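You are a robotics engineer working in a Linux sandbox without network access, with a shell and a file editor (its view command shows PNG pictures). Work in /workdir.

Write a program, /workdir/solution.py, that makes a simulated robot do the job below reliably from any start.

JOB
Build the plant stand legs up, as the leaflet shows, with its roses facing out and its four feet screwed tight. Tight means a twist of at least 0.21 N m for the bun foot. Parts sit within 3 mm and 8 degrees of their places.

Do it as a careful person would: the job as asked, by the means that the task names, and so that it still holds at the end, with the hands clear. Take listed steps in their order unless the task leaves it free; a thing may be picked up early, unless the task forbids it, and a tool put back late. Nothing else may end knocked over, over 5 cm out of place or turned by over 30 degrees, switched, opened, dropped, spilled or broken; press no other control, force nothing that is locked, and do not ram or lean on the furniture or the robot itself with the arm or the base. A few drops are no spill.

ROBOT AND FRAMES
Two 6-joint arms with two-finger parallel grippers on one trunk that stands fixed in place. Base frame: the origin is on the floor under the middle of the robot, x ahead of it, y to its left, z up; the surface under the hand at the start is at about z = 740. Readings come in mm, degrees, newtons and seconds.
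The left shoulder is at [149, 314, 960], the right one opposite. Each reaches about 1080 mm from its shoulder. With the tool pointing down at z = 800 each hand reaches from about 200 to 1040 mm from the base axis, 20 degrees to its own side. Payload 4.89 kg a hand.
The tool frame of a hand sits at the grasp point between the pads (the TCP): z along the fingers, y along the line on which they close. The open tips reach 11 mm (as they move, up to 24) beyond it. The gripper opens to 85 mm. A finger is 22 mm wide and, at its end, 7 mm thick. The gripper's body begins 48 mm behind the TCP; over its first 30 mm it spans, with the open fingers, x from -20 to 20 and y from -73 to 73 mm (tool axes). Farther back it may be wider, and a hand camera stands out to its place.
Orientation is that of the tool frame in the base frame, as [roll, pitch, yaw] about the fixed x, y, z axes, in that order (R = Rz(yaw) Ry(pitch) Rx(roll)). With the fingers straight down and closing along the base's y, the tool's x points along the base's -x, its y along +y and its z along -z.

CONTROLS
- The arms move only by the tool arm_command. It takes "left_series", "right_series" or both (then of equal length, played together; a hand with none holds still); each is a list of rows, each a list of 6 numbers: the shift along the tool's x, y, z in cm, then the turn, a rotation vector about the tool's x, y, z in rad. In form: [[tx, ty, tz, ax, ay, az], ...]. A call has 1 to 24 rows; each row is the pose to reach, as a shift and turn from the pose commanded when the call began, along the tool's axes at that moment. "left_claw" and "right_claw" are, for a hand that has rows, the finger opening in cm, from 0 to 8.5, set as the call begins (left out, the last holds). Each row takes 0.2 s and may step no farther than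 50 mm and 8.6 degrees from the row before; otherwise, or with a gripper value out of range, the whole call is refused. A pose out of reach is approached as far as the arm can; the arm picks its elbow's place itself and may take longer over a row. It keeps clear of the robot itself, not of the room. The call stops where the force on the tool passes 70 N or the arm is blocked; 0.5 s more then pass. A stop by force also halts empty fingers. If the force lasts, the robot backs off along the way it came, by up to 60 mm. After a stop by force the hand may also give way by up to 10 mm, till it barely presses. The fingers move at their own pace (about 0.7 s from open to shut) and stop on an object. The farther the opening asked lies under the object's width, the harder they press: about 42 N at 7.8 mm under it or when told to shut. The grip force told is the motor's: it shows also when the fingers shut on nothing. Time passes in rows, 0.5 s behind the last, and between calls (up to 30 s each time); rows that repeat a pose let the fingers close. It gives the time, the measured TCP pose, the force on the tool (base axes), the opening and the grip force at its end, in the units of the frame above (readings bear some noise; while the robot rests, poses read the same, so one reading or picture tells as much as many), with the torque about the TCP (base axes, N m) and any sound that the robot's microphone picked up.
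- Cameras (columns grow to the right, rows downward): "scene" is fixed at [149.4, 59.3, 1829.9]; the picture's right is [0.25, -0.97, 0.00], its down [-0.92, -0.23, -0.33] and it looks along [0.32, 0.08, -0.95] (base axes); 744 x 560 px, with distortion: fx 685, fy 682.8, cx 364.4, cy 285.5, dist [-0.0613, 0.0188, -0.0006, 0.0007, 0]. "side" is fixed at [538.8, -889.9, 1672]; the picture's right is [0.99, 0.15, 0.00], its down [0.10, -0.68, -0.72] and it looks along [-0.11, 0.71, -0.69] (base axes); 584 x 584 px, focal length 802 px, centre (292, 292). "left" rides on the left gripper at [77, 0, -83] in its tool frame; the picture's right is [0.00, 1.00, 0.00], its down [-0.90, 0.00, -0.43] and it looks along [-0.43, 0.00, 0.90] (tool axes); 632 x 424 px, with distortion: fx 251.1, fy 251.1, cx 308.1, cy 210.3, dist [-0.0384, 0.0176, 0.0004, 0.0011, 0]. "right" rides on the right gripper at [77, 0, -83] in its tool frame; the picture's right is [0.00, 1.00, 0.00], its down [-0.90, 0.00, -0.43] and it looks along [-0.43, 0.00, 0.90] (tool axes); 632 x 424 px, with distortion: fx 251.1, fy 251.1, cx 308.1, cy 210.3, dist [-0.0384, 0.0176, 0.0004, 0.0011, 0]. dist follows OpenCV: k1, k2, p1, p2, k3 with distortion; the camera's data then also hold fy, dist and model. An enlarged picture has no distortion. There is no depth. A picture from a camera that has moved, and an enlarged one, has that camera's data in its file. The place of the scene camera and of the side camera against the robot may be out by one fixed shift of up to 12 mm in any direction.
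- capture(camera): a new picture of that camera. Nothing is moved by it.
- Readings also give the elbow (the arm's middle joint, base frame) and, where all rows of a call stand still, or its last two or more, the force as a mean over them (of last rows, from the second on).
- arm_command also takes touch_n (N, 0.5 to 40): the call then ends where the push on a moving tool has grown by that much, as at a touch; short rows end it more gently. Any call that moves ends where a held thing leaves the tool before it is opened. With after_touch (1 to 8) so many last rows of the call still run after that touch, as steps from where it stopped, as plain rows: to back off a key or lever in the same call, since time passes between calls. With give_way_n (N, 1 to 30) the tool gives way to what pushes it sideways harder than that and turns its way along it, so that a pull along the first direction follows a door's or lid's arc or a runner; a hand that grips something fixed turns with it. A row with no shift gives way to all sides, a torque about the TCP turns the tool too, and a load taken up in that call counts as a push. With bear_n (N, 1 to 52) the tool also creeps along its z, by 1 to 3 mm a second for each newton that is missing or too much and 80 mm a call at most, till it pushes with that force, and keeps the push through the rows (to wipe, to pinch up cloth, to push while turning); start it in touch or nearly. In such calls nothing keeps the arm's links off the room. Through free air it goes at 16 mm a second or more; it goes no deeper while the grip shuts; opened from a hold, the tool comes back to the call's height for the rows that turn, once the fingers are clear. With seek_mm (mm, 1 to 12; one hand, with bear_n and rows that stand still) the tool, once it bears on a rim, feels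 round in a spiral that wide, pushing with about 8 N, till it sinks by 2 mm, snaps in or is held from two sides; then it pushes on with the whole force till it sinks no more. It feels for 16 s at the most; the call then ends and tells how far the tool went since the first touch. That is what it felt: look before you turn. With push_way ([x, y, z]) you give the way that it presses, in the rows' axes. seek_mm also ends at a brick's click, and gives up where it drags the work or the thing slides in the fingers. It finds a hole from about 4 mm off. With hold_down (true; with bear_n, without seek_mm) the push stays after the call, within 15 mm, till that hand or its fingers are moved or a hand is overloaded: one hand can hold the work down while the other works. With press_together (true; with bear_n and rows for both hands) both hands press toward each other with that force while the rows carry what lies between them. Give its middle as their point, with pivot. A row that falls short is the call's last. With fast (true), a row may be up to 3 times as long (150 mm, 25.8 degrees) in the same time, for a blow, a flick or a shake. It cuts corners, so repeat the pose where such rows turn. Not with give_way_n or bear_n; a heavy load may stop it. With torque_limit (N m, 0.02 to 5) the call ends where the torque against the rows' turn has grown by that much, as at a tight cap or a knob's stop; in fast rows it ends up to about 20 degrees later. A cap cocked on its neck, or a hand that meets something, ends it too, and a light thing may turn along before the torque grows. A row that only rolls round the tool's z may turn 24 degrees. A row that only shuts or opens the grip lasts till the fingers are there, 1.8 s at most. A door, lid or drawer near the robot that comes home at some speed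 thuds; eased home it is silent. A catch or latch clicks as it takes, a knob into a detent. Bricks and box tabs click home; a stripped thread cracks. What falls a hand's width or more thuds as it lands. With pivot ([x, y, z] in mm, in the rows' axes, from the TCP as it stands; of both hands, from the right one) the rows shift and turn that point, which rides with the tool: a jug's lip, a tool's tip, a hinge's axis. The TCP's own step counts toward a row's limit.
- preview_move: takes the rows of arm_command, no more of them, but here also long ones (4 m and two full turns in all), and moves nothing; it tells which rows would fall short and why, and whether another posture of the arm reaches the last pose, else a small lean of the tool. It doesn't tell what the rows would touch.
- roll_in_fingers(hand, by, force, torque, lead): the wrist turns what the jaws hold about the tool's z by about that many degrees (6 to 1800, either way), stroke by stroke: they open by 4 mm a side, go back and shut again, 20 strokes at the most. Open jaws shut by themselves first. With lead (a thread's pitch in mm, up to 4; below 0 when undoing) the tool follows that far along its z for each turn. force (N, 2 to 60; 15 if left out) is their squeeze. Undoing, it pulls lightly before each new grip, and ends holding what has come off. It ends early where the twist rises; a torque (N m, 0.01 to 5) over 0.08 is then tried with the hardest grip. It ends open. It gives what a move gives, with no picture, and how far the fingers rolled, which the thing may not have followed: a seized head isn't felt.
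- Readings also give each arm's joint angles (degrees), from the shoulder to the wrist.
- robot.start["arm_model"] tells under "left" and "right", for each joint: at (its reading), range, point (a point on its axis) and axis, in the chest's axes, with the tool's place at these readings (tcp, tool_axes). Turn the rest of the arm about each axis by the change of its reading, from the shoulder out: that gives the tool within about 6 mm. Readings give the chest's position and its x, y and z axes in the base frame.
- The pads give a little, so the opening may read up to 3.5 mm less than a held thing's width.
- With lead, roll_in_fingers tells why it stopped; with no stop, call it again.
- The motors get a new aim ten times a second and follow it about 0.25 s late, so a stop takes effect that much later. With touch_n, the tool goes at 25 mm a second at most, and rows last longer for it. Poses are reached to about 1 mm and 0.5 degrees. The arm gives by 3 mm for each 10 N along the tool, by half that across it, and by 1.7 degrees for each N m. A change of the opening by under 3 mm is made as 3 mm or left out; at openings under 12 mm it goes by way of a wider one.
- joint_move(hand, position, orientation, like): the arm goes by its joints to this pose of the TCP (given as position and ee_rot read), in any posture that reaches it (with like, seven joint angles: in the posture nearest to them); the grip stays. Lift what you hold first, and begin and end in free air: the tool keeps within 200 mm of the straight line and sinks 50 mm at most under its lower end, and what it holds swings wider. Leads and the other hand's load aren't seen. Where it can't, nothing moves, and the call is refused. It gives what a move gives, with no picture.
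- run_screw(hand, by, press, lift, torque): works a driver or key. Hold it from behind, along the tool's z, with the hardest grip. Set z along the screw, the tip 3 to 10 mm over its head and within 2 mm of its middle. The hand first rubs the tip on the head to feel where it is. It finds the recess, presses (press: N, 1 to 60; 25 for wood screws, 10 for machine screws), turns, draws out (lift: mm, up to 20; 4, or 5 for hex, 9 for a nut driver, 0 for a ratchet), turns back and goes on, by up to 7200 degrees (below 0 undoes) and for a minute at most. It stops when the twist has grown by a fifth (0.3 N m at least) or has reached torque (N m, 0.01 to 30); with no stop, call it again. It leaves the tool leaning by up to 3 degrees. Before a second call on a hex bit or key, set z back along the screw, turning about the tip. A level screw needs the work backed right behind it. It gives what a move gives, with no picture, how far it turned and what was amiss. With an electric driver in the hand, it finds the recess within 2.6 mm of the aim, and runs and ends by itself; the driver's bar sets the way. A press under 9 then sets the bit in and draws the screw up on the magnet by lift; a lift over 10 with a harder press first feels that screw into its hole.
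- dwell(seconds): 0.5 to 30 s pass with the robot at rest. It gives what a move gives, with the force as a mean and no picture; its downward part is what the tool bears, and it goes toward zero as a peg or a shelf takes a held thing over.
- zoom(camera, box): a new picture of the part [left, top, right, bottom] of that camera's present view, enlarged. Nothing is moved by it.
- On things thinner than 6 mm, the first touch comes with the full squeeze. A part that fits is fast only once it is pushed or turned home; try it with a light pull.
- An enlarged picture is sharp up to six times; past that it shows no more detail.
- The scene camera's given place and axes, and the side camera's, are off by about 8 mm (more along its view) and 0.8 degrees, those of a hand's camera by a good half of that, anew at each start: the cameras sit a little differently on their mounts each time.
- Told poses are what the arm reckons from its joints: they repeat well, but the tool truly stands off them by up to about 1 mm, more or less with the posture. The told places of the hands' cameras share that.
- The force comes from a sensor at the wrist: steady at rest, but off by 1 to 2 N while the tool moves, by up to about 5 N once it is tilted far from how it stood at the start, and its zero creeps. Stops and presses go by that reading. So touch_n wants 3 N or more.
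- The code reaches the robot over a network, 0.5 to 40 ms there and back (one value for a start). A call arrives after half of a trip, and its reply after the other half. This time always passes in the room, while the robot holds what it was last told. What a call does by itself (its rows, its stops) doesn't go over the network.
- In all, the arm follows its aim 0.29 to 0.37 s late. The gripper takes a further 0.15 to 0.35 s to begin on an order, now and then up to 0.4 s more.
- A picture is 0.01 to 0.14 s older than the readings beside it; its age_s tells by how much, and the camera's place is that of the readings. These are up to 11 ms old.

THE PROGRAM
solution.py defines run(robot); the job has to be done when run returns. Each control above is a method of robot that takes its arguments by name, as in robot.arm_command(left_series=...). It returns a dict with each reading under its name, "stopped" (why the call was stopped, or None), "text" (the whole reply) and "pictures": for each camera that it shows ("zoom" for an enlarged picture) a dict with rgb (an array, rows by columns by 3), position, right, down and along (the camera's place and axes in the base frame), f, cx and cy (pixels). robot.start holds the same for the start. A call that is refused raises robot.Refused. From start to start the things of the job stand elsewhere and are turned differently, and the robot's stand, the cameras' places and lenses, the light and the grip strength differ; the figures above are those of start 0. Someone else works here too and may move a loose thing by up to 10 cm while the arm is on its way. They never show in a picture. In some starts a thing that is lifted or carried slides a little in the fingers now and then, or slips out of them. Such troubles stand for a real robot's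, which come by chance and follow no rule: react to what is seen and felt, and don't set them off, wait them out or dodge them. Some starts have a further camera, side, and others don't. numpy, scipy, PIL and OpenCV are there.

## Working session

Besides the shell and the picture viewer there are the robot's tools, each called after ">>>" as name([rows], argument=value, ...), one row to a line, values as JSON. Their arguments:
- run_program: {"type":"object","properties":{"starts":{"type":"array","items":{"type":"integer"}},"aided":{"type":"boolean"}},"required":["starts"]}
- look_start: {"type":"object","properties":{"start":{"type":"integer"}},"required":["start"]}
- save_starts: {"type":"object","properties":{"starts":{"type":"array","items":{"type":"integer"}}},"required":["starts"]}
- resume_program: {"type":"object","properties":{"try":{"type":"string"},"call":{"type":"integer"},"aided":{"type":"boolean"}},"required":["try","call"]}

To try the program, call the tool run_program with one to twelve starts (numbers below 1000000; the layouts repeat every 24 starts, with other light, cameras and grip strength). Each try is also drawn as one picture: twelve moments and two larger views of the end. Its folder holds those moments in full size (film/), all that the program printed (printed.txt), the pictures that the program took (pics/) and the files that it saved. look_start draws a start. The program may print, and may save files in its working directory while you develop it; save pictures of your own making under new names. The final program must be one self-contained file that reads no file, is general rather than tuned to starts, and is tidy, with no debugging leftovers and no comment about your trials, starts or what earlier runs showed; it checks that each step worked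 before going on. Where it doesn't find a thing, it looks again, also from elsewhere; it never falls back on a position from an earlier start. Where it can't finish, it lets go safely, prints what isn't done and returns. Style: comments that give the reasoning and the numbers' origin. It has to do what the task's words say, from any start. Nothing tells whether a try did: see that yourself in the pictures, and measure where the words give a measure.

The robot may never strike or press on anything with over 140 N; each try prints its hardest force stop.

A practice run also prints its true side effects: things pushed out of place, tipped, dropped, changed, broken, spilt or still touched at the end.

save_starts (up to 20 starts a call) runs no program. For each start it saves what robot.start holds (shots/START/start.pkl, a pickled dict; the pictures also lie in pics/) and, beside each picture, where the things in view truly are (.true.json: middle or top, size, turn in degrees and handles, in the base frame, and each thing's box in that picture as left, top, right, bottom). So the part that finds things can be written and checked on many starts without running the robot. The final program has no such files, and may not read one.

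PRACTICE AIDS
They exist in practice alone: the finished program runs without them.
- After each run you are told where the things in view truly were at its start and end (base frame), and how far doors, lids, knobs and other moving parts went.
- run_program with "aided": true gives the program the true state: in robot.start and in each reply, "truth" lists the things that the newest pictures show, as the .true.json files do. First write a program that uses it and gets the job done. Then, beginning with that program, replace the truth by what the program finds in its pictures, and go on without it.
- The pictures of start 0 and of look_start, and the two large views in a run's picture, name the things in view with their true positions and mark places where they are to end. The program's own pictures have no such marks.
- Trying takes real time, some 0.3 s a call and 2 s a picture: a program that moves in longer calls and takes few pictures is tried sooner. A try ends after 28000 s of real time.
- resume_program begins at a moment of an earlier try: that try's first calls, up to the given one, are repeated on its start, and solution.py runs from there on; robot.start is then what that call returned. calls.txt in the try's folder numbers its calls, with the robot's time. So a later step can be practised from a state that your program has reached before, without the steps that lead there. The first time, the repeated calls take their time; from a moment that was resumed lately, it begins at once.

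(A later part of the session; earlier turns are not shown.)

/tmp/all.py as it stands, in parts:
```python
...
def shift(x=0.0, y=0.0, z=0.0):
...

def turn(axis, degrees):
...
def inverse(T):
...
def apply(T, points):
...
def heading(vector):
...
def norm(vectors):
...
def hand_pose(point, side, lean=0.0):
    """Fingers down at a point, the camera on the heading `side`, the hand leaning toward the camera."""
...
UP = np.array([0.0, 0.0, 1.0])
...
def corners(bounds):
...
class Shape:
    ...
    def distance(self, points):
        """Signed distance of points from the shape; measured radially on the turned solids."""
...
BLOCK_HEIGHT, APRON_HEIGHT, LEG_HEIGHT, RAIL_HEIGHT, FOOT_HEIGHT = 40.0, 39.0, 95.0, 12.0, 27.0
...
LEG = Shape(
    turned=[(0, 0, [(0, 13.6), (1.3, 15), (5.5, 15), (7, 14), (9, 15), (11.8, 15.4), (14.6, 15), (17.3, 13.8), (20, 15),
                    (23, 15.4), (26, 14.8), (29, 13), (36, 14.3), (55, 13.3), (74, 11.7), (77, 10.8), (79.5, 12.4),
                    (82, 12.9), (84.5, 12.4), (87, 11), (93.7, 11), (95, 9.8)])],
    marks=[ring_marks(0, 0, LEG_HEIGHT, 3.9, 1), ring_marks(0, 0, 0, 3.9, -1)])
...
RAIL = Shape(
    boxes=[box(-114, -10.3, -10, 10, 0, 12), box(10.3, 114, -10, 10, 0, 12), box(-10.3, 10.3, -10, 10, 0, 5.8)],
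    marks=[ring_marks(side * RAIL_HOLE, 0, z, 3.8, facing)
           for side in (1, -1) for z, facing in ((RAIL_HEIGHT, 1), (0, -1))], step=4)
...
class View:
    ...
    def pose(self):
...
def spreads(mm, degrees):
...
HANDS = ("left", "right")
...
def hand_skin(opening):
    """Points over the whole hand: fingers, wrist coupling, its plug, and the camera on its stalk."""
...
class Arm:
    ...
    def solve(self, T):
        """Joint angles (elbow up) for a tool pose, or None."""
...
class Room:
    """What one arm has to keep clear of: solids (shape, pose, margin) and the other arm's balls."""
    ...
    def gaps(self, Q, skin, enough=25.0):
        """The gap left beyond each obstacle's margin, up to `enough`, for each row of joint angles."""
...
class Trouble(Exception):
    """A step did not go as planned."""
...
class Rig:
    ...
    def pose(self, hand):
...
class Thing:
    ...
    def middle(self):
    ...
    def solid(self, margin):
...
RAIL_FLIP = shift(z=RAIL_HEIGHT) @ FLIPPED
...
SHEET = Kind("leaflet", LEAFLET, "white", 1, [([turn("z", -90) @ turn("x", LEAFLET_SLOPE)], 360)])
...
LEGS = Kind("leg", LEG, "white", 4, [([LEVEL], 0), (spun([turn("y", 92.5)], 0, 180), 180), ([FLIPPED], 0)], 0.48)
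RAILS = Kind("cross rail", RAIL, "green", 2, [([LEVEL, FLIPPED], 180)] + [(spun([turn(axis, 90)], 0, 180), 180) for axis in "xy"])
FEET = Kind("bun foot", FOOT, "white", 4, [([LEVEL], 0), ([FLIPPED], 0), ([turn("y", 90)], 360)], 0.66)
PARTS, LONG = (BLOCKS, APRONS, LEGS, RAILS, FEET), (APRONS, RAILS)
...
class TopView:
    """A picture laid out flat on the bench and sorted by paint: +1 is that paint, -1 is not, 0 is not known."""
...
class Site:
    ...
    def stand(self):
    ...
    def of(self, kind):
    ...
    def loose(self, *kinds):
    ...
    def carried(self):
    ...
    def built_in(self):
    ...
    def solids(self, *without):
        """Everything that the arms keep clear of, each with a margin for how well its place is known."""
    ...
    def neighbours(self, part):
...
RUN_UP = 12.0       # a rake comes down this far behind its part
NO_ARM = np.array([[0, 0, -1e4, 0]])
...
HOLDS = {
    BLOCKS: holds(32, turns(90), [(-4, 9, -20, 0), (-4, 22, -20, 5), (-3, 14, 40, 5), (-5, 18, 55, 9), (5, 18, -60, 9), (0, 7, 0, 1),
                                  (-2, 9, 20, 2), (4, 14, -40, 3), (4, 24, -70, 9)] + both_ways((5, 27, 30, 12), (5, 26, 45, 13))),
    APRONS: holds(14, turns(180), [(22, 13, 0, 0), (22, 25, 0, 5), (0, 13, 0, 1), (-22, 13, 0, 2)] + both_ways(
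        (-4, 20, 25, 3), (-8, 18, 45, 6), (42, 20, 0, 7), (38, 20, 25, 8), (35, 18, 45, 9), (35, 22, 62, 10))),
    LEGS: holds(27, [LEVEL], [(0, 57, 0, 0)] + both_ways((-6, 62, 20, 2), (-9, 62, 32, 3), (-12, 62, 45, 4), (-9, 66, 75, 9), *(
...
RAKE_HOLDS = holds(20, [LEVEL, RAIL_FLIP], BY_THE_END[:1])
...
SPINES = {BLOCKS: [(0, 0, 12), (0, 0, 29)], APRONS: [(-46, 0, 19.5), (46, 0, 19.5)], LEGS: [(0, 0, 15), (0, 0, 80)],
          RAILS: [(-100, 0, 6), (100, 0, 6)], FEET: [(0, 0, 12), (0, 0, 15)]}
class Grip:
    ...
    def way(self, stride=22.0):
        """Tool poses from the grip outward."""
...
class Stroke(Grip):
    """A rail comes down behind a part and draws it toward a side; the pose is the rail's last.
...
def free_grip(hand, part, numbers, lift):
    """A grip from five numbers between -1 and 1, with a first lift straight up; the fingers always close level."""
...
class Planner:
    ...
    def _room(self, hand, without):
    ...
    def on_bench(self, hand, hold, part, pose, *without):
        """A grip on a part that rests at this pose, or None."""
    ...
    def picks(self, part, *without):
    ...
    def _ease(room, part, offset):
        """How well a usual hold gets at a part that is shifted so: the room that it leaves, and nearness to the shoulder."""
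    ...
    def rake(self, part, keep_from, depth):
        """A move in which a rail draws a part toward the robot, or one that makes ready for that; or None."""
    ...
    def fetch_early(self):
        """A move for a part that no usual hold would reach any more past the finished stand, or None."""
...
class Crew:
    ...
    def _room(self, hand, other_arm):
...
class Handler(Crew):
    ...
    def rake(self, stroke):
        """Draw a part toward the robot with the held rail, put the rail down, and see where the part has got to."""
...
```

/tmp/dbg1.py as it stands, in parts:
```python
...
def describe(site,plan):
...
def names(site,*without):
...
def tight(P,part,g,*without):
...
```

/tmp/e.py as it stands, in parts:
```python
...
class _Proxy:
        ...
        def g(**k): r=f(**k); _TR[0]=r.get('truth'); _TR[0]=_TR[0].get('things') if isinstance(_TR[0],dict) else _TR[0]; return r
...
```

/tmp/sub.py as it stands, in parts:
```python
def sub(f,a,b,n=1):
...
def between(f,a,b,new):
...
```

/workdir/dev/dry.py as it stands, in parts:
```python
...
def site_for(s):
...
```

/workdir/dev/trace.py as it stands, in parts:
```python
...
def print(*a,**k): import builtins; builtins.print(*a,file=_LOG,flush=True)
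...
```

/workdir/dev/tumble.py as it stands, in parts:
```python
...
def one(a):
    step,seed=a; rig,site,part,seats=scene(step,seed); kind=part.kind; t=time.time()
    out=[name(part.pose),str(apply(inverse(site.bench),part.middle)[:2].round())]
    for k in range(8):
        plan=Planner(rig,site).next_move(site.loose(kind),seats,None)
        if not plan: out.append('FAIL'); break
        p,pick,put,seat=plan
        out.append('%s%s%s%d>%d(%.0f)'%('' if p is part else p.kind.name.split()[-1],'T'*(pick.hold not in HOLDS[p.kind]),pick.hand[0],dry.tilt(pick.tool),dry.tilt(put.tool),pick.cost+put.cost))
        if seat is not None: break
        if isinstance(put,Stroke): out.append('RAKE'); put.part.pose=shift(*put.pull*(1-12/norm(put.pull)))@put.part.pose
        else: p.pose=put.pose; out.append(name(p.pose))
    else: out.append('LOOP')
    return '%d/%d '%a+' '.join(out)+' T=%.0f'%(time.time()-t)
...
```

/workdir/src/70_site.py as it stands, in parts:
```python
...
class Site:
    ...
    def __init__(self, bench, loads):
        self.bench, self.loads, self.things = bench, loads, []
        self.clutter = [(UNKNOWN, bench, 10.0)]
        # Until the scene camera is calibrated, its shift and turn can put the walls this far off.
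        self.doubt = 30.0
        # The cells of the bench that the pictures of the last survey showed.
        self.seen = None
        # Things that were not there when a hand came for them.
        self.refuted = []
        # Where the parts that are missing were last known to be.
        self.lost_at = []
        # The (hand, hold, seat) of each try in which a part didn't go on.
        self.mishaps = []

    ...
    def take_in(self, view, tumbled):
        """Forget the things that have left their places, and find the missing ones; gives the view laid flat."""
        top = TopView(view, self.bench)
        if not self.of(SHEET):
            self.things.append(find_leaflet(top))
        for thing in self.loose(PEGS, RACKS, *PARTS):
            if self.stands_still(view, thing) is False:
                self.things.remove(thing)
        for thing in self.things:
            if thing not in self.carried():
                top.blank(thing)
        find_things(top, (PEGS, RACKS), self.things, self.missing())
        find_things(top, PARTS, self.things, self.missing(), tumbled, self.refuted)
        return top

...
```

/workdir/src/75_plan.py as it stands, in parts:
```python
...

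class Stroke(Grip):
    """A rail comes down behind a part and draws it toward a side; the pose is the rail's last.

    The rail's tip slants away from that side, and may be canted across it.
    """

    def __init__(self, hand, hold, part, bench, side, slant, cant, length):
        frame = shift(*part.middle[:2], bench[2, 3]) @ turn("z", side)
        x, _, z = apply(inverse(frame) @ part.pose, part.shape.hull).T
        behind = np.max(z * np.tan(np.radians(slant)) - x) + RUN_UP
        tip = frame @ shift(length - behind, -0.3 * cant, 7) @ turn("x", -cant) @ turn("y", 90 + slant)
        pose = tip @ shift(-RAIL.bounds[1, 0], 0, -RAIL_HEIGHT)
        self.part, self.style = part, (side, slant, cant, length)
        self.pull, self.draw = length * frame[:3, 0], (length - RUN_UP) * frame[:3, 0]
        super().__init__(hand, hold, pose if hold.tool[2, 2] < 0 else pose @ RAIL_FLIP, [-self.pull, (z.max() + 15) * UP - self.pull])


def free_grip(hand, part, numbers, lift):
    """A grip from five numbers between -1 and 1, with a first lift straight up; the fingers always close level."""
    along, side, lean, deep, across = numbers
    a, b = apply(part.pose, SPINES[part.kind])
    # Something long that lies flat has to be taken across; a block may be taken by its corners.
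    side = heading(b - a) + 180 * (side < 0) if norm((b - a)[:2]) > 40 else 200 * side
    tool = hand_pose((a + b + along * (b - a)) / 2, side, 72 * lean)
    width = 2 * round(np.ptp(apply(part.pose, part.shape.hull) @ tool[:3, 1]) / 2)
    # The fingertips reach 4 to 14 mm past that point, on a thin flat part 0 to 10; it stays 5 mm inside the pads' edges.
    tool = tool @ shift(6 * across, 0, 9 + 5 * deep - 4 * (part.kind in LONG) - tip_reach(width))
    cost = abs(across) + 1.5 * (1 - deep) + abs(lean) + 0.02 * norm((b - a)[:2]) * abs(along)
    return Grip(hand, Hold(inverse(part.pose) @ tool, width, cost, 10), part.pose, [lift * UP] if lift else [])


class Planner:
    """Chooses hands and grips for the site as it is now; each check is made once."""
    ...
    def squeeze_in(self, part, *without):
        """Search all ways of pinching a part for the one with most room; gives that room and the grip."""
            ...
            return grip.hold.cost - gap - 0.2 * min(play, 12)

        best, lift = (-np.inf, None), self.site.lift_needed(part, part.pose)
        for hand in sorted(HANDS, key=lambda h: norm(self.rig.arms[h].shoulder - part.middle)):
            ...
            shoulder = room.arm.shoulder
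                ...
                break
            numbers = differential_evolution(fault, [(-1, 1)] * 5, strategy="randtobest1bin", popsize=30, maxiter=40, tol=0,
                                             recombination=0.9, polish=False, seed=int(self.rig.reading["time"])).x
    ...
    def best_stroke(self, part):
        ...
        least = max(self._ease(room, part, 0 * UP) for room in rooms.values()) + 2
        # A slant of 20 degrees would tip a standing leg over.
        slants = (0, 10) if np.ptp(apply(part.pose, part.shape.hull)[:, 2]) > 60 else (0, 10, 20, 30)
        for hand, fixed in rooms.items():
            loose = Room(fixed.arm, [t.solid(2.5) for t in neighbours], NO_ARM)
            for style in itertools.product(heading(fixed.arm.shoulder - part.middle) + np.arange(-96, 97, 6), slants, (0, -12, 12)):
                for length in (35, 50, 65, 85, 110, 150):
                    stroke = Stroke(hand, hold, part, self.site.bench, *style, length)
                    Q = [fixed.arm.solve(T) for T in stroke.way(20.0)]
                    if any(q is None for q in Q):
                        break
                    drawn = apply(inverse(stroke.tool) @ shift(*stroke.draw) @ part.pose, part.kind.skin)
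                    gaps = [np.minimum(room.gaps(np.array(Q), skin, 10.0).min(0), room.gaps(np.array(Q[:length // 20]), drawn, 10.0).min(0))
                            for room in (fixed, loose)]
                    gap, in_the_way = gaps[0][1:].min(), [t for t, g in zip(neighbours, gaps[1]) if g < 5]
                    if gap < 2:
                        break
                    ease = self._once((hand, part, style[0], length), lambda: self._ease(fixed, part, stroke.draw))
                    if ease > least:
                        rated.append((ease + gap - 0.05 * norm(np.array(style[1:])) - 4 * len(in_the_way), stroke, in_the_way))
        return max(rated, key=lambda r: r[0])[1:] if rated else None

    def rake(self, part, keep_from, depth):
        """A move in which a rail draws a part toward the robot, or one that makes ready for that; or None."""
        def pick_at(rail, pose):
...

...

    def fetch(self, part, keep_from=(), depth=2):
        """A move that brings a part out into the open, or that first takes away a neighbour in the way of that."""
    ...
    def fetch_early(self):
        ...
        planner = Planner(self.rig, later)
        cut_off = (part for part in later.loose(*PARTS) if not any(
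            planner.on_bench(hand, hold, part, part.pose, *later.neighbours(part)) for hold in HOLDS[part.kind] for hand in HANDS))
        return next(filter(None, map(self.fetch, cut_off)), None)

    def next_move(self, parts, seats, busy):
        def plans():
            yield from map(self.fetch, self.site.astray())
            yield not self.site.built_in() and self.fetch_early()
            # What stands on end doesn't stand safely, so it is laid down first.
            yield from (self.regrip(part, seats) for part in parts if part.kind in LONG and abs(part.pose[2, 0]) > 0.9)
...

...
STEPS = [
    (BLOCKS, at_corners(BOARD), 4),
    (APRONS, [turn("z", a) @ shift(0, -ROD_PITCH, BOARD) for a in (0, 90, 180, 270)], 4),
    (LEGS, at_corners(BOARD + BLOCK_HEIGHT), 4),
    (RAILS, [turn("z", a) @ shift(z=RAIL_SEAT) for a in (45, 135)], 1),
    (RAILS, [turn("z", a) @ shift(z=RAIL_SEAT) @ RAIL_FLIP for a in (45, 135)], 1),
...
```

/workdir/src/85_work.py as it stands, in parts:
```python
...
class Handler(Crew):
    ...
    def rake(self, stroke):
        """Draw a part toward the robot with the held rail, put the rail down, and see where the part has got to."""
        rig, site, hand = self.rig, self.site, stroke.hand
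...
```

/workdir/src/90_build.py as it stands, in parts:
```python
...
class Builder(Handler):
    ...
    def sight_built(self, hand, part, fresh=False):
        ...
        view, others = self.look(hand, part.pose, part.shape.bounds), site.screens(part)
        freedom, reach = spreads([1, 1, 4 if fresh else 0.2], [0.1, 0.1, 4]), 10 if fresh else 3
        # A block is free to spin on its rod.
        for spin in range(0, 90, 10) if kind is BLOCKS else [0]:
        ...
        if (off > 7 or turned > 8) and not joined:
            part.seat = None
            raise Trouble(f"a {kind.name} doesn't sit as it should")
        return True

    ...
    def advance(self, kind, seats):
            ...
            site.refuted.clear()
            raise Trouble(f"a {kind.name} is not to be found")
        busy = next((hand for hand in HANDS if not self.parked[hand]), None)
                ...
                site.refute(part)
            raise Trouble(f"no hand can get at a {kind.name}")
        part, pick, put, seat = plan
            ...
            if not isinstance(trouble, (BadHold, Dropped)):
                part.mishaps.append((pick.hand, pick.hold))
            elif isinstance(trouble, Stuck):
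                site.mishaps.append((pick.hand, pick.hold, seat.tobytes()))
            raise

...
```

View /workdir/pics/m.png

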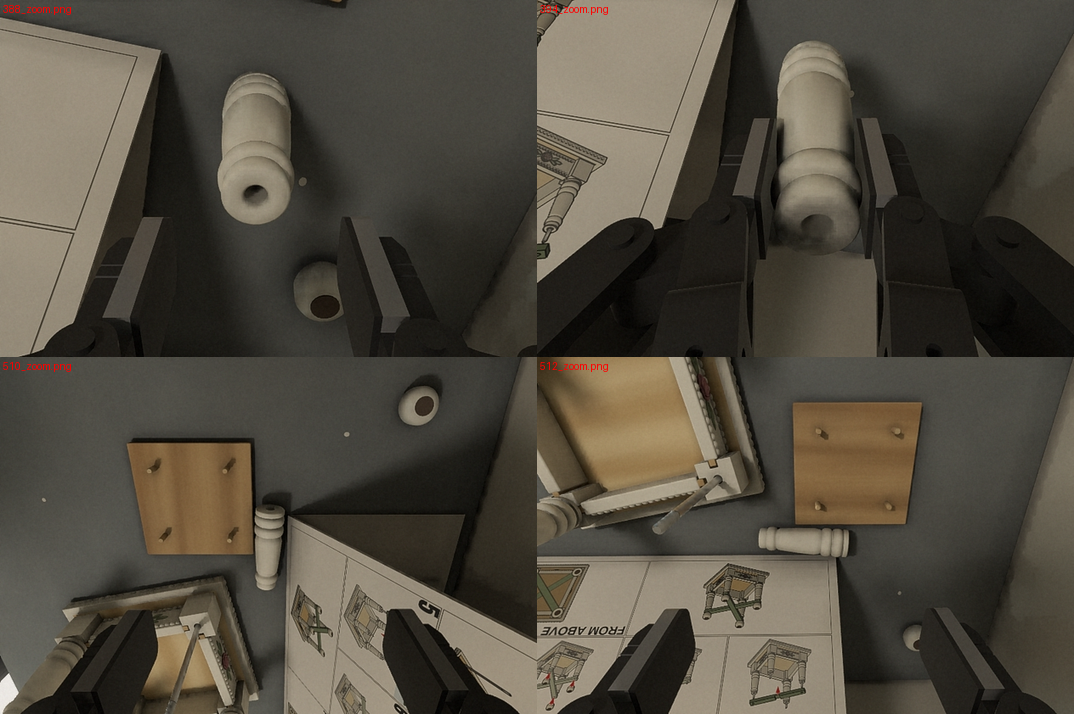

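```bash
cd /workdir; cat > /tmp/s108.py <<'E'
import sys; sys.path.insert(0,'/workdir/dev'); sys.path.insert(0,'/tmp')
from dbg1 import *
def scene(nlegs):
    rig,site=dry.site_for(12)
    for kind,seats,n in STEPS[:2]:
        for s in seats:
            p=site.loose(kind)[0]; p.seat=p.place=s; p.pose=site.stand.pose@s
    seats=sorted(STEPS[2][1],key=lambda s:norm((site.stand.pose@s)[:2,3]-[792,471]))
    legs=site.loose(LEGS); part=min(legs,key=lambda t:norm(t.middle[:2]-[906,628])); legs.remove(part)
    for p,s in list(zip(legs,seats[1:]))[:nlegs]: p.seat=p.place=s; p.pose=site.stand.pose@s
    T=turn('z',-90)@LEGS.rests[-1][0][0]
    if T[1,2]>0: T=turn('z',180)@T
    m=apply(T,LEG.middle); part.pose=shift(868-m[0],544-m[1],site.bench[2,3])@turn('z',0)@T
    return rig,site,part,seats[:1]+seats[1+nlegs:]
if __name__=='__main__':
  for nl in (0,3):
    rig,site,part,seats=scene(nl)
    print(part.middle,part.pose[:3,2],[(n,round(float(s.distance(apply(inverse(U),apply(part.pose,LEGS.skin))).min()),1)) for n,(s,U,_) in zip(names(site,part),site.solids(part)) if n in('leaflet','peg board','top')])
    for k in range(4):
        P=Planner(rig,site); t=time.time()
        if k==0: gap,g=P.squeeze_in(part); print('squeeze',gap,tight(P,part,g))
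        plan=P.fetch(part); print(describe(site,plan),round(time.time()-t))
        if not plan: break
        p,pick,put,seat=plan
        if isinstance(put,Stroke): put.part.pose=shift(*put.draw)@put.part.pose
        else:
            p.pose=put.pose
            if p is part: break
E
OMP_NUM_THREADS=1 python3 /tmp/s108.py; sed -i 's/np.arange(-96, 97, 6), slants/np.arange(-180, 180, 6), slants/' src/75_plan.py;  OMP_NUM_THREADS=1 python3 /tmp/s108.py
```

```text
[868.   544.   787.07] [-0. -0. -1.] [('top', 56.5), ('leaflet', 13.1), ('peg board', 5.2)]
squeeze 12.0 [] z [-0. -0. -1.] x [ 0.75  0.66 -0.  ] play 12
leg [ 374. -250.] left tilt -60  -> [ 145. -870.] 26
[868.   544.   787.07] [-0. -0. -1.] [('top', 56.5), ('leaflet', 13.1), ('peg board', 5.2)]
squeeze 12.0 [] z [-0. -0. -1.] x [ 0.75  0.66 -0.  ] play 12
leg [ 374. -250.] left tilt -60  -> [ 145. -870.] 27
[868.   544.   787.07] [-0. -0. -1.] [('top', 56.5), ('leaflet', 13.1), ('peg board', 5.2)]
squeeze 12.0 [] z [-0. -0. -1.] x [ 0.75  0.66 -0.  ] play 12
leg [ 374. -250.] left tilt -60  -> [ 145. -870.] 28
[868.   544.   787.07] [-0. -0. -1.] [('top', 56.5), ('leaflet', 13.1), ('peg board', 5.2)]
squeeze 12.0 [] z [-0. -0. -1.] x [ 0.75  0.66 -0.  ] play 12
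leg [ 374. -250.] left tilt -60  -> [ 145. -870.] 28
```

```bash
cd /workdir; sed -n '20,71p' src/65_survey.py; sed -i 's/LEGS.rests\[-1\]\[0\]\[0\]/next(T for ts,_ in LEGS.rests for T in ts if abs(T[2,2])<.5)/' /tmp/s108.py; OMP_NUM_THREADS=1 python3 /tmp/s108.py
```

```text
        x, y, _ = apply(tilt, self.shape.middle * [0, 0, 1])
        return shift(-x, -y, -apply(tilt, self.shape.hull)[:, 2].min()) @ tilt

    def nearest_rest(self, pose):
        """The rest that it would most nearly fall into from a pose."""
        return max((T @ S for tilts, _ in self.rests for T in tilts for S in SAME[self]), key=lambda T: T[2, :3] @ pose[2, :3])

    def rests_from(self, pose):
        """How to set it down from a pose, the better ways first: as usual, as it would fall, or just as it is."""
        return self.rests[0][0] + [self.nearest_rest(pose), self.resting(pose)]


class Thing:
    def __init__(self, kind, pose, support=1.0):
        self.kind, self.shape, self.pose, self.support = kind, kind.shape, pose, support
        # Once the thing is built in: where it belongs and where it was seen, in the stand's frame.
        self.seat = self.place = None
        # How often it has been gripped, and the (hand, hold) of each try that went amiss.
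        self.times_gripped, self.mishaps = 0, []
        # Whether it has fallen since it was last seen, and whether it was found leaning on something.
        self.lost = self.askew = False

    @property
    def middle(self):
        return apply(self.pose, self.shape.middle)

    def solid(self, margin):
        return EASEL if self.kind is SHEET else self.shape, self.pose, margin


def turns(step):
    return [turn("z", a) for a in range(0, 360, step)]


def spun(tilts, *angles):
    return [turn("z", a) @ T for T in tilts for a in angles]


LEVEL, FLIPPED = np.eye(4), turn("x", 180)
RAIL_FLIP = shift(z=RAIL_HEIGHT) @ FLIPPED
TOP = Kind("top", STAND, "top", 1, [([LEVEL], 90)])
PEGS = Kind("peg board", PEG_BOARD, "wood", 1, [([LEVEL], 90)], 0.3)
RACKS = Kind("rack", RACK, "wood", 1, [([LEVEL], 180)], 0.25)
SHEET = Kind("leaflet", LEAFLET, "white", 1, [([turn("z", -90) @ turn("x", LEAFLET_SLOPE)], 360)])
BLOCKS = Kind("corner block", BLOCK, "white", 4,
              [([LEVEL], 90), (spun([turn("x", 90), turn("x", -90)], 0, 180), 180)], 0.6)
APRONS = Kind("apron", APRON, "white", 4, [([LEVEL], 180), ([turn("x", -90), turn("x", 90)], 180), ([turn("y", 90)], 180)])
# A leg lies on its beads, its narrow end 3 degrees down.
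LEGS = Kind("leg", LEG, "white", 4, [([LEVEL], 0), (spun([turn("y", 92.5)], 0, 180), 180), ([FLIPPED], 0)], 0.48)
RAILS = Kind("cross rail", RAIL, "green", 2, [([LEVEL, FLIPPED], 180)] + [(spun([turn(axis, 90)], 0, 180), 180) for axis in "xy"])
FEET = Kind("bun foot", FOOT, "white", 4, [([LEVEL], 0), ([FLIPPED], 0), ([turn("y", 90)], 360)], 0.66)
PARTS, LONG = (BLOCKS, APRONS, LEGS, RAILS, FEET), (APRONS, RAILS)
[868.   544.   753.96] [ 0.   -1.   -0.04] [('top', 43.0), ('leaflet', 12.1), ('peg board', 3.8)]
squeeze -3.271577597895657 [('leaflet', -3.3), ('peg board', -0.1)] z [-0. -0. -1.] x [-0.  1. -0.] play 48
cross rail [ 281. -771.] left tilt 45  RAKE leg [ 374. -250.] style [-87.   0. -12.  35.] 91
None 61
[868.   544.   753.96] [ 0.   -1.   -0.04] [('top', 43.0), ('leaflet', 12.1), ('peg board', 3.8)]
squeeze -3.271577597895657 [('leaflet', -3.3), ('peg board', -0.1)] z [-0. -0. -1.] x [-0.  1. -0.] play 48
cross rail [ 281. -771.] left tilt 45  RAKE leg [ 374. -250.] style [-87.   0. -12.  35.] 90
None 63
```

```bash
cd /workdir; cat /tmp/sub.py; sed -n '290,349p' src/65_survey.py; grep -n "^def apart" -A5 src/10_geom.py; grep -n "    def gaps" -A22 src/40_arm.py
```

```text
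def sub(f,a,b,n=1):
    f='/workdir/src/'+f.replace('.py','')+'.py' if '/' not in f else f
    s=open(f).read(); assert a in s,(f,a); open(f,'w').write(s.replace(a,b) if n==0 else s.replace(a,b,n))
def between(f,a,b,new):
    f='/workdir/src/'+f.replace('.py','')+'.py' if '/' not in f else f
    s=open(f).read(); i=s.index(a); j=s.index(b,i+1) if b else len(s); open(f,'w').write(s[:i]+new+s[j:])
    for stride in np.geomspace(8, 0.8, 16):
        steps = stride * random.normal(size=(40 * 60, 6)) * (np.arange(40 * 60) % 60 > 0)[:, None]
        turned = turned[np.repeat(best, 60)] * Rotation.from_rotvec(steps[:, 3:] / levers)
        middles = middles[np.repeat(best, 60)] + steps[:, :3]
        scores = merits(turned, middles)
        best = 60 * np.arange(40) + scores.reshape(40, 60).argmax(1)
    return [from_twist(np.r_[middles[k], turned[k].as_rotvec()]) @ shift(*-kind.shape.middle)
            for k in best[np.argsort(-scores[best])] if scores[k] > max(0.2, scores.max() - 0.15)]


def find_askew(tops, kind, centre, known):
    """A part that lies on, in or against other things, from several views; or None."""
    views, others = [top.view for top in tops if top.view.camera in HANDS], screens(known, centre)
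    solids = [thing.solid(0.0) for thing in known] + [(BENCH, tops[0].bench, 0.0)]
    found, starts = [], likely_poses(tops, kind, centre, solids)[:20]
    if kind is RAILS:
        # The paint shows how a rail points, but not how it is rolled.
        starts = [T @ shift(*RAIL.middle) @ turn("x", roll - heading(T[2, :0:-1])) @ shift(*-RAIL.middle)
                  for T in starts[:4] for roll in range(0, 360, 45)]
    for T in starts:
        for reach in (10, 4):
            T, support = fit(views, kind.shape, T, spreads([reach / 2] * 3, [reach] * 3), reach, others)
        found.append(Thing(kind, T, support))
    # The paint has already spoken for these poses, so the edges have less to prove.
    found = [thing for thing in found if thing.support > kind.least - 0.1 and not any(overlap(thing, other) for other in known)]
    return max(found, key=lambda thing: thing.support, default=None)


def refit_held(views, shape, T, others, mm, degrees, reach):
    """Fit a part that sits between the pads, where it can only slide and turn."""
    return fit(views, shape, T, spreads([mm, 0.6, mm], [0.4, degrees, 0.4]), reach, others, views[0].tool @ PADS)[0]


def find_held(view, shape, T, others, drops, tips):
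    """Look for a part in the fingers at pose T, and where it would be after these drops and tips.

    Gives the share of its lines that show, and its pose.
    """
    def lines(U):
        return Edges(view, shape, U, 1.2, others).lengths(view)

    def merit(U):
        # Nearly half of a wrong pose's lines meet some edge by chance; a pose that hides its lines proves nothing.
        due, shown = lines(U)
        *sideways, rise = ((U @ inverse(T) @ pads) - pads)[:3, 3]
        drop, tip = max(-rise, 0), apart(T, U)[1]
        # A part slides down, not up or sideways, and it tips only as it slides.
        doubt = 0.03 * tip / (1 + 0.4 * drop) + 0.02 * (norm(np.array(sideways)) + max(rise, 0)) + 0.002 * drop
        return (shown - 0.45 * due) / max(expected, 100) - min(doubt, 0.14) + 0.04 * (U is unmoved)

    pads = view.tool @ PADS
    unmoved = best = refit_held([view], shape, T, others, 1.0, 1.0, 2.5)
    expected, shown = lines(unmoved)
    if shown < 0.9 * max(expected, 100):
        starts = (shift(z=-drop) @ pads @ turn("y", tip) @ inverse(pads) @ T for drop in drops for tip in tips)
        best = max([unmoved] + [refit_held([view], shape, U, others, 2.0, 4.0, 3.5) for U in starts], key=merit)
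    due, shown = lines(best)
    return shown / max(due, 100), best


40:def apart(A, B):
41-    """Distance and angle between two poses."""
42-    twist = to_twist(inverse(A) @ B)
43-    return norm(twist[:3]), np.degrees(norm(twist[3:]))
44-
45-
143:    def gaps(self, Q, skin, enough=25.0):
144-        """The gap left beyond each obstacle's margin, up to `enough`, for each row of joint angles."""
145-        T, balls = self.arm.place(Q, skin)
146-        links = balls[:, MOVING_LINKS]
147-        gaps = np.full((len(self.solids) + 2, len(T)), enough)
148-        gaps[-1] = ball_gap(balls[:, 6:], self.other_arm) - 30
149-        gaps[-2] = ball_gap(balls[:, HAND_BALLS], balls[:, INNER_LINKS])
150-        middle = np.array([15.0, 0.0, -70.0])
151-        spread = norm(skin - middle).max()
152-        middles = T[:, :3, :3] @ middle + T[:, :3, 3]
153-        for gap, (shape, U, margin) in zip(gaps, self.solids):
154-            for points, radii, rows in self._near(shape, U, margin + enough, T, skin, middles, spread, links):
155-                np.minimum.at(gap, rows, shape.distance(points) - radii - margin)
156-        return np.minimum(gaps.T, enough)
157-
158-    @staticmethod
159-    def _near(shape, U, reach, T, skin, middles, spread, links):
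160-        """The points of hand and links that come near a solid, in its frame, with radii and rows."""
161-        def outside(points):
162-            return largest(np.abs(points - shape.middle) - (shape.bounds[1] - shape.middle))
163-
164-        points = apply(U, links[..., :3])
165-        near = outside(points) < links[..., 3] + reach
```

```bash
cd /workdir; cat > /tmp/e42.py <<'E'
import sys; sys.path.insert(0,'/tmp')
from sub import *
# roll on round parts
between('75_plan','def free_grip','    width = 2 * round','''def free_grip(hand, part, numbers, lift):
    """A grip from six numbers between -1 and 1, with a first lift straight up."""
    along, side, lean, deep, across, roll = numbers
    a, b = apply(part.pose, SPINES[part.kind])
    lying = norm((b - a)[:2]) > 40
    # Something long that lies flat has to be taken across; a block may be taken by its corners.
    side = heading(b - a) + 180 * (side < 0) if lying else 200 * side
    # The fingers close level, but may roll a little round a foot or a lying leg, which keeps the knuckles off a slope.
    roll *= part.kind is FEET or part.kind is LEGS and lying
    tool = shift(*(a + b + along * (b - a)) / 2) @ turn("z", side) @ turn("x", 15 * roll) @ hand_pose((0, 0, 0), 0, 72 * lean)
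''')
sub('75_plan','cost = abs(across) + 1.5 * (1 - deep) + abs(lean) + 0.02','cost = abs(across) + 1.5 * (1 - deep) + abs(lean) + 2 * abs(roll) + 0.02')
sub('75_plan','[(-1, 1)] * 5, strategy="randtobest1bin", popsize=30','[(-1, 1)] * 6, strategy="randtobest1bin", popsize=28')
# strokes along an obstacle
sub('75_plan','''            loose = Room(fixed.arm, [t.solid(2.5) for t in neighbours], NO_ARM)
            for style in itertools.product(heading(fixed.arm.shoulder - part.middle) + np.arange(-180, 180, 6), slants, (0, -12, 12)):
''','''            loose = Room(fixed.arm, [t.solid(2.5) for t in neighbours], NO_ARM)
            # The part may slide along a fixed thing that it already lies against.
            lies = [shape.distance(apply(inverse(T) @ part.pose, part.kind.skin)).min() - margin for shape, T, margin in fixed.solids]
            leeway = np.r_[np.maximum(4 - np.array(lies), 0), 0, 0]
            for style in itertools.product(range(0, 360, 6), slants, (0, -12, 12)):
''')
sub('75_plan','''                    gaps = [np.minimum(room.gaps(np.array(Q), skin, 10.0).min(0), room.gaps(np.array(Q[:length // 20]), drawn, 10.0).min(0))
                            for room in (fixed, loose)]
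''','''                    gaps = [np.minimum(room.gaps(Q, skin, 10.0).min(0), room.gaps(Q[:length // 20], drawn, 10.0).min(0) + more)
                            for room, more in ((fixed, leeway), (loose, 0))]
''')
sub('75_plan','''                        break
                    drawn = apply(''','''                        break
                    Q, drawn = np.array(Q), apply(''')
sub('75_plan','"""A move in which a rail draws a part toward the robot, or one that makes ready for that; or None."""','"""A move in which a rail draws a part into the open, or one that makes ready for that; or None."""')
sub('85_work','"""Draw a part toward the robot with the held rail,','"""Draw a part along with the held rail,')
# early fetches after each survey
sub('75_plan','''        cut_off = (part for part in later.loose(*PARTS) if not any(
            planner.on_bench(hand, hold, part, part.pose, *later.neighbours(part)) for hold in HOLDS[part.kind] for hand in HANDS))
''','''        cut_off = (part for part in later.loose(*PARTS) if part.times_gripped < 2 and not any(
            planner.on_bench(hand, hold, part, part.pose, *later.neighbours(part)) for hold in HOLDS[part.kind] for hand in HANDS))
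''')
sub('75_plan','''            yield not self.site.built_in() and self.fetch_early()
''','''            yield self.site.changed and self.fetch_early()
            self.site.changed = False
''')
sub('70_site','''        # Things that were not there when a hand came for them.
''','''        # Whether parts have been found since it was last checked that all will stay within reach.
        self.changed = True
        # Things that were not there when a hand came for them.
''')
sub('70_site','''        top = TopView(view, self.bench)
        if not self.of(SHEET):''','''        top, self.changed = TopView(view, self.bench), True
        if not self.of(SHEET):''')
# felt height, second look
sub('90_build','''        freedom, reach = spreads([1, 1, 4 if fresh else 0.2], [0.1, 0.1, 4]), 10 if fresh else 3
''','''        # A long part's height has been felt; with one of its ends behind a rod, a picture could not tell it.
        freedom, reach = spreads([1, 1, 4 if fresh and kind not in LONG else 0.5], [0.1, 0.1, 4]), 10 if fresh else 3
''')
sub('90_build','''            part.seat = None
            raise Trouble(f"a {kind.name} doesn't sit as it should")''','''            # One that is off its height has to be measured from several sides before it is gripped again.
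            part.seat, part.lost = None, off > 7
            raise Trouble(f"the {kind.name} doesn't sit as it should")''')
sub('90_build','''                part.mishaps.append((pick.hand, pick.hold))
''','''                part.mishaps.append((pick.hand, pick.hold))
                # A part that keeps being missed is not where it is thought to be.
                part.lost |= len(part.mishaps) > 2 and part not in site.carried()
''')
sub('90_build','f"a {kind.name} is not to be found"','f"the next {kind.name} is not to be found"')
sub('90_build','f"no hand can get at a {kind.name}"','f"no hand can get at the next {kind.name}"')
E
python3 /tmp/e42.py && OMP_NUM_THREADS=1 python3 /tmp/s108.py; grep -n "hand_pose" src/*.py | head
```

```text
[868.   544.   753.96] [ 0.   -1.   -0.04] [('top', 43.0), ('leaflet', 12.1), ('peg board', 3.8)]
squeeze 2.244179777791757 [('bench', 2.2), ('leaflet', 2.2), ('peg board', 2.3)] z [ 0.26 -0.   -0.97] x [ 0. -1.  0.] play 55
leg [ 374. -250.] left tilt 15 T -> [ 177. -255.] 94
[868.   544.   753.96] [ 0.   -1.   -0.04] [('top', 43.0), ('leaflet', 12.1), ('peg board', 3.8)]
squeeze 2.244179777791757 [('bench', 2.2), ('leaflet', 2.2), ('peg board', 2.3)] z [ 0.26 -0.   -0.97] x [ 0. -1.  0.] play 55
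leg [ 374. -250.] left tilt 15 T -> [ 192. -225.] 97
src/10_geom.py:78:def hand_pose(point, side, lean=0.0):
src/60_bench.py:78:        poses = [hand_pose(p, heading(which.shoulder - p)) for p in points]
src/75_plan.py:36:    return [Hold(frame @ hand_pose((x, 0, z), 0, lean) @ shift(z=-tip_reach(width)), width, cost)
src/75_plan.py:123:    tool = shift(*(a + b + along * (b - a)) / 2) @ turn("z", side) @ turn("x", 15 * roll) @ hand_pose((0, 0, 0), 0, 72 * lean)
src/80_crew.py:76:            T = hand_pose((0, 0, 0), side, lean)
```

```bash
cd /workdir; python3 - <<'E'
import sys; sys.path.insert(0,'/tmp')
from sub import *
sub('90_build','4 if fresh and kind not in LONG else 0.5]','4 if fresh and kind not in LONG else 0.2]')
E
cat > /tmp/s108b.py <<'E'
import sys; sys.path.insert(0,'/tmp')
from s108 import *
rig,site,part,seats=scene(0)
for k in range(3):
    t=time.time(); P=Planner(rig,site); plan=P.rake(part,(),2); print(describe(site,plan),round(time.time()-t))
    if not plan: break
    part.pose=shift(*plan[2].draw)@part.pose
    if Planner(rig,site).picks(part): print('usual pick'); break
E
(OMP_NUM_THREADS=1 python3 /tmp/s108b.py > /tmp/o1.txt 2>&1) & OMP_NUM_THREADS=1 timeout 570 python3 dev/dry.py 9 10 2>&1 | cut -c1-400; wait; cat /tmp/o1.txt; tail -12 dev/dry.py | head -12 | cut -c1-160
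```

```text
9  *Rr0(0,0) 22s *Rr45(8,0) 16s RAKE[156, 10, 12, 150] *Br-30(6,1) T*Br6(0,1) 14s T=66
10  *Lr-32(1,1) 18s *Rr0(0,0) 15s *Rr45(4,0) 14s RAKE[138, 10, 12, 110] T*Br-35(0,1) 15s *Br0(1,0) T=79
None 9
                else: part.pose=put.pose
            if seat is not None:
                part.seat=part.place=seat; seats=[x for x in seats if x is not seat]; n-=1
        if n and tries>=12: out.append('LOOP '+kind.name)
    return ' '.join(out)+' T=%.0f'%(time.time()-t0),fails
def one(s):
    rig,site=site_for(s); m={k.name:n for k,n in site.missing().items() if n}
    return f'{s} {m or ""} {dry(rig,site)[0]}'
if __name__=='__main__':
    import multiprocessing as mp
    with mp.Pool(2) as p:
        for l in p.imap(one,[int(a) for a in sys.argv[1:]] or range(24)): print(l,flush=True)
```

```bash
cd /workdir; cat > /tmp/s108c.py <<'E'
import sys; sys.path.insert(0,'/tmp')
from s108 import *
rig,site,part,seats=scene(0); P=Planner(rig,site); hold=RAKE_HOLDS[0]; nb=site.neighbours(part)
skin=np.vstack([hand_skin(hold.width),apply(inverse(hold.tool),RAILS.skin)]); fixed=P._room('left',(part,*nb)); N=names(site,part,*nb)
print('ease0',P._ease(fixed,part,0*UP),[round(P._ease(fixed,part,np.array([0,d,0.]))) for d in (23,53,73,98,138)],heading(site.bench[:3,0]))
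for side in (84,90,96):
 for slant,cant in ((0,0),(0,12),(0,-12),(20,0)):
  for L in (35,110):
    s=Stroke('left',hold,part,site.bench,side,slant,cant,L); Q=[fixed.arm.solve(T) for T in s.way(20.)]
    if any(q is None for q in Q): print(side,slant,cant,L,'unreach',(s.tool[:3,3]).round(),s.tool[:3,2].round(2)); break
    Q=np.array(Q); g=fixed.gaps(Q,skin,10.).min(0); d=fixed.gaps(Q[:L//20],apply(inverse(s.tool)@shift(*s.draw)@part.pose,LEGS.skin),10.).min(0)
    print(side,slant,cant,L,[(n,round(x)) for n,x in zip(N[1:],g[1:]) if x<5],[(n,round(x)) for n,x in zip(N[1:],d[1:]) if x<5])
E
OMP_NUM_THREADS=1 python3 /tmp/s108c.py
```

```text
ease0 -72.94472119814381 [-73, -68, -68, -69, -58] -0.0658820285284627
84 0 0 35 [('walls', -47)] [('walls', -47), ('peg board', 3)]
84 0 0 110 unreach [875. 608. 963.] [-0.07 -0.7  -0.71]
84 0 12 35 [('walls', -46)] [('walls', -46), ('peg board', 3)]
84 0 12 110 [('walls', -112)] [('walls', -112), ('peg board', 3)]
84 0 -12 35 unreach [908. 530. 958.] [-0.22 -0.69 -0.69]
84 20 0 35 unreach [874. 599. 945.] [-0.09 -0.9  -0.42]
90 0 0 35 [('walls', -45)] [('walls', -45), ('peg board', 1)]
90 0 0 110 unreach [868. 609. 963.] [ 0.   -0.71 -0.71]
90 0 12 35 [('walls', -37)] [('walls', -37), ('peg board', 1)]
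90 0 12 110 [('walls', -102)] [('walls', -102), ('peg board', 1)]
90 0 -12 35 unreach [909. 534. 958.] [-0.15 -0.71 -0.69]
90 20 0 35 unreach [868. 599. 945.] [ 0.   -0.91 -0.42]
96 0 0 35 [('walls', -42)] [('walls', -42), ('peg board', -1)]
96 0 0 110 [('walls', -107), ('peg board', -1)] [('walls', -107), ('peg board', -5)]
96 0 12 35 [('walls', -26), ('leaflet', 4)] [('walls', -26), ('peg board', -1)]
96 0 12 110 [('walls', -90), ('leaflet', 4), ('peg board', 2)] [('walls', -90), ('peg board', -5)]
96 0 -12 35 unreach [910. 538. 958.] [-0.07 -0.72 -0.69]
96 20 0 35 [('walls', -153)] [('walls', -153), ('peg board', -1)]
96 20 0 110 unreach [854. 674. 945.] [ 0.09 -0.9  -0.42]
```

```bash
cd /workdir; cat > /tmp/e43.py <<'E'
import sys; sys.path.insert(0,'/tmp')
from sub import *
between('75_plan','class Stroke(Grip):','def free_grip','''class Stroke(Grip):
    """A rail comes down behind a part and draws it toward a side, or with a length below 0 pushes it the other way.

    The pose is the rail's last. Its tip slants away from that side, and may be canted across it.
    """

    def __init__(self, hand, hold, part, bench, side, slant, cant, length):
        frame = shift(*part.middle[:2], bench[2, 3]) @ turn("z", side)
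        x, _, z = apply(inverse(frame) @ part.pose, part.shape.hull).T
        touches, run_up = x - z * np.tan(np.radians(slant)), np.sign(length) * RUN_UP
        start = (touches.min() if length > 0 else touches.max() + RAIL_HEIGHT) - run_up
        tip = frame @ shift(start + length, -0.3 * cant, 7) @ turn("x", -cant) @ turn("y", 90 + slant)
        pose = tip @ shift(-RAIL.bounds[1, 0], 0, -RAIL_HEIGHT)
        self.part, self.style = part, (side, slant, cant, length)
        self.pull, self.draw = length * frame[:3, 0], (length - run_up) * frame[:3, 0]
        super().__init__(hand, hold, pose if hold.tool[2, 2] < 0 else pose @ RAIL_FLIP, [-self.pull, (z.max() + 15) * UP - self.pull])


''')
sub('75_plan','''        # A slant of 20 degrees would tip a standing leg over.
        slants = (0, 10) if np.ptp(apply(part.pose, part.shape.hull)[:, 2]) > 60 else (0, 10, 20, 30)
''','''        # A slant of 20 degrees would tip a standing leg over, and in a push it would lift the tip over a flat part.
        tall = np.ptp(apply(part.pose, part.shape.hull)[:, 2]) > 60
        manners = [(way, slant) for way in (1, -1) for slant in (0, 10, 20, 30) if slant < 20 or way > 0 and not tall]
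''')
sub('75_plan','''            for style in itertools.product(range(0, 360, 6), slants, (0, -12, 12)):
                for length in (35, 50, 65, 85, 110, 150):
                    stroke = Stroke(hand, hold, part, self.site.bench, *style, length)
''','''            sides = heading(fixed.arm.shoulder - part.middle) + np.arange(-96, 97, 6)
            for side, (way, slant), cant in itertools.product(sides, manners, (0, -12, 12)):
                for length in (35, 50, 65, 85, 110, 150):
                    stroke = Stroke(hand, hold, part, self.site.bench, side, slant, cant, way * length)
''')
sub('75_plan','''(hand, part, style[0], length)''','''(hand, part, side, way * length)''')
sub('75_plan','''0.05 * norm(np.array(style[1:]))''','''0.05 * np.hypot(slant, cant)''')
sub('85_work','"""Draw a part along with the held rail,','"""Draw or push a part with the held rail,')
sub('75_plan','a rail draws a part into the open','a rail brings a part into the open')
E
python3 /tmp/e43.py; sed -i 's/put.part.pose=shift(\*put.pull\*(1-12\/norm(put.pull)))/put.part.pose=shift(*put.draw)/' dev/dry.py dev/tumble.py
(OMP_NUM_THREADS=1 python3 /tmp/s108b.py > /tmp/o1.txt 2>&1) & OMP_NUM_THREADS=1 timeout 570 python3 dev/dry.py 9 10 2>&1 | cut -c1-400; wait; cat /tmp/o1.txt
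```

```text
9  *Rr0(0,0) 25s *Rr45(8,0) 19s RAKE[-183.0, 10.0, 0.0, 110.0] *Br20(4,1) T*Br6(0,1) 14s T=70
10  *Rr0(0,0) 23s *Rr45(4,0) 19s RAKE[-213.0, 10.0, 0.0, 110.0] *Lr-32(1,1) 20s T*Br-35(0,1) 14s *Br0(0,1) T=91
cross rail [ 281. -771.] left tilt 45  RAKE leg [ 374. -250.] style [ -93.    0.    0. -150.] 14
usual pick
```

```bash
cd /workdir; (OMP_NUM_THREADS=1 nohup python3 dev/tumble.py 2,5,0,1,3,4 0 48 > /tmp/tumble3.txt 2>&1 &); python3 dev/build.py t; cat dev/brief.py | head -30
```

```text
3018 lines
import sys,glob,re
for d in sorted(glob.glob(f'/workdir/runs/{sys.argv[1]}*'),key=lambda d:int(d.split('start')[1])):
    if len(sys.argv)>2 and d.split('start')[1] not in sys.argv[2:]: continue
    print('==',d.split('/')[-1]); last=''; n=0; prev=''
    for l in open(d+'/log.txt'):
        l=re.sub(r' +',' ',l.strip())
        if 'PICK' in l: last=' '.join(l.split()[1:2]+l.split()[3:]); continue
        odd=any(k in l for k in ('TROUBLE','STOP','SOUND','set down','Error','Not done','end cpu','mouth False','NOTE','is built')) or ('survey' in l and '{}' not in l)
        if 'torque asked' in l: odd=False
        m=re.search(r'held ([\d.]+)',l)
        if m: odd=float(m[1])<0.55
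        m=re.search(r'slip ([\d.]+) ([\d.]+)',l)
        if m:
            odd=max(float(m[1]),float(m[2]))>4 and m[0]!=prev; prev=m[0]
            t=re.search(r'true-est \[(.*?)\]',l)
            if t and 'sight True' in l: odd=odd or max(abs(float(x)) for x in t[1].split())>4.5
        m=re.search(r'down [\d.]+ ([-\d.]+)',l)
        if m: odd=float(m[1])>2.5
        m=re.search(r'proud ([-\d.]+)',l)
        if m: odd=abs(float(m[1]))>1.8
        if odd:
            n+=1
            if n>int(__import__('os').environ.get('N',40)): break
            if last: print('  >',last); last=''
            l=re.sub(r'^\d+ ','',l).replace('; the commanded pose is now the measured one','').replace('stopped in ','')
            print('   ',re.sub(r' (clutter \d+) .*',r' \1',l)[:150])
```

>>> run_program(starts=[108,110])

```text
start 108: the program ran to its end; ended at 1526 s after 750 calls; force stops 0; side effects: none; picture: runs/042_start108/film.png
truly, at the start (base frame, mm): stand top middle [735.0, 386.0, 828.0], turned -79.0 degrees; corner block middle [596.0, 619.0, 760.0], turned 72.0 degrees; rose apron middle [569.0, 418.0, 760.0], turned 108.0 degrees; turned leg middle [906.0, 628.0, 787.0], turned 78.0 degrees; corner block middle [539.0, 531.0, 760.0], turned 16.0 degrees; rose apron middle [698.0, 182.0, 766.0], turned -96.0 degrees; turned leg middle [660.0, 686.0, 787.0], turned -135.0 degrees; corner block middle [580.0, 271.0, 760.0], turned -168.0 degrees; rose apron middle [694.0, -32.0, 760.0], turned -11.0 degrees; turned leg middle [720.0, 690.0, 787.0], turned 152.0 degrees; corner block middle [814.0, 731.0, 760.0], turned 176.0 degrees; rose apron middle [837.0, 168.0, 766.0], turned -96.0 degrees; turned leg middle [669.0, 616.0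, 787.0], turned -60.0 degrees; cross rail middle [726.0, 66.0, 746.0], turned 1.0 degrees; cross rail middle [776.0, 24.0, 746.0], turned 3.0 degrees; bun foot middle [530.0, 626.0, 753.0], turned 32.0 degrees
truly, at the end (base frame, mm): stand top middle [733.0, 390.0, 828.0], turned -80.0 degrees; corner block middle [792.0, 473.0, 776.0], turned -171.0 degrees; rose apron middle [721.0, 463.0, 776.0], turned -170.0 degrees; turned leg middle [816.0, 331.0, 843.0], turned 64.0 degrees; corner block middle [673.0, 306.0, 776.0], turned 5.0 degrees; rose apron middle [660.0, 377.0, 776.0], turned -80.0 degrees; turned leg middle [791.0, 473.0, 843.0], turned -162.0 degrees; corner block middle [649.0, 448.0, 776.0], turned -80.0 degrees; rose apron middle [744.0, 316.0, 776.0], turned 10.0 degrees; turned leg middle [673.0, 307.0, 843.0], turned 112.0 degrees; corner block middle [815.0, 330.0, 776.0], turned 99.0 degrees; rose apron middle [806.0, 402.0, 776.0], turned 99.0 degrees; turned leg middle [650.0, 449.0, 843.0], turned -81.0 degrees; cross rail middle [733.0, 390.0, 897.0], turned -35.0 degrees; cross rail middle [733.0, 390.0, 897.0], turned 55.0 degrees; bun foot middle [816.0, 331.0, 916.0], turned -39.0 degrees

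start 110: the program ran to its end; ended at 1575 s after 792 calls; force stops 0; side effects: none; picture: runs/042_start110/film.png
truly, at the start (base frame, mm): stand top middle [764.0, 333.0, 828.0], turned -90.0 degrees; corner block middle [642.0, 478.0, 760.0], turned 35.0 degrees; rose apron middle [603.0, 141.0, 766.0], turned -92.0 degrees; turned leg middle [569.0, 621.0, 787.0], turned 79.0 degrees; corner block middle [561.0, 464.0, 760.0], turned -159.0 degrees; rose apron middle [673.0, 139.0, 766.0], turned -92.0 degrees; turned leg middle [591.0, 341.0, 787.0], turned -55.0 degrees; corner block middle [569.0, 259.0, 760.0], turned 133.0 degrees; rose apron middle [743.0, 137.0, 766.0], turned -92.0 degrees; turned leg middle [951.0, 696.0, 787.0], turned -53.0 degrees; corner block middle [720.0, 675.0, 760.0], turned 162.0 degrees; rose apron middle [813.0, 135.0, 766.0], turned -92.0 degrees; turned leg middle [875.0, 684.0, 787.0], turned -96.0 degrees; cross rail middle [747.0, 29.0, 746.0], turned -1.0 degrees; cross rail middle [646.0, -27.0, 746.0], turned 5.0 degrees; bun foot middle [627.0, 668.0, 753.0], turned 127.0 degrees
truly, at the end (base frame, mm): stand top middle [764.0, 328.0, 828.0], turned -90.0 degrees; corner block middle [692.0, 256.0, 776.0], turned 1.0 degrees; rose apron middle [838.0, 330.0, 776.0], turned 91.0 degrees; turned leg middle [837.0, 256.0, 843.0], turned 46.0 degrees; corner block middle [836.0, 401.0, 776.0], turned -179.0 degrees; rose apron middle [690.0, 328.0, 776.0], turned -89.0 degrees; turned leg middle [835.0, 401.0, 843.0], turned -43.0 degrees; corner block middle [691.0, 399.0, 776.0], turned -89.0 degrees; rose apron middle [766.0, 255.0, 776.0], turned 0.0 degrees; turned leg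 middle [691.0, 400.0, 843.0], turned -119.0 degrees; corner block middle [837.0, 256.0, 776.0], turned 89.0 degrees; rose apron middle [762.0, 402.0, 776.0], turned -179.0 degrees; turned leg middle [693.0, 256.0, 843.0], turned -148.0 degrees; cross rail middle [764.0, 329.0, 897.0], turned 45.0 degrees; cross rail middle [764.0, 329.0, 897.0], turned -44.0 degrees; bun foot middle [692.0, 399.0, 917.0], turned -124.0 degrees
```

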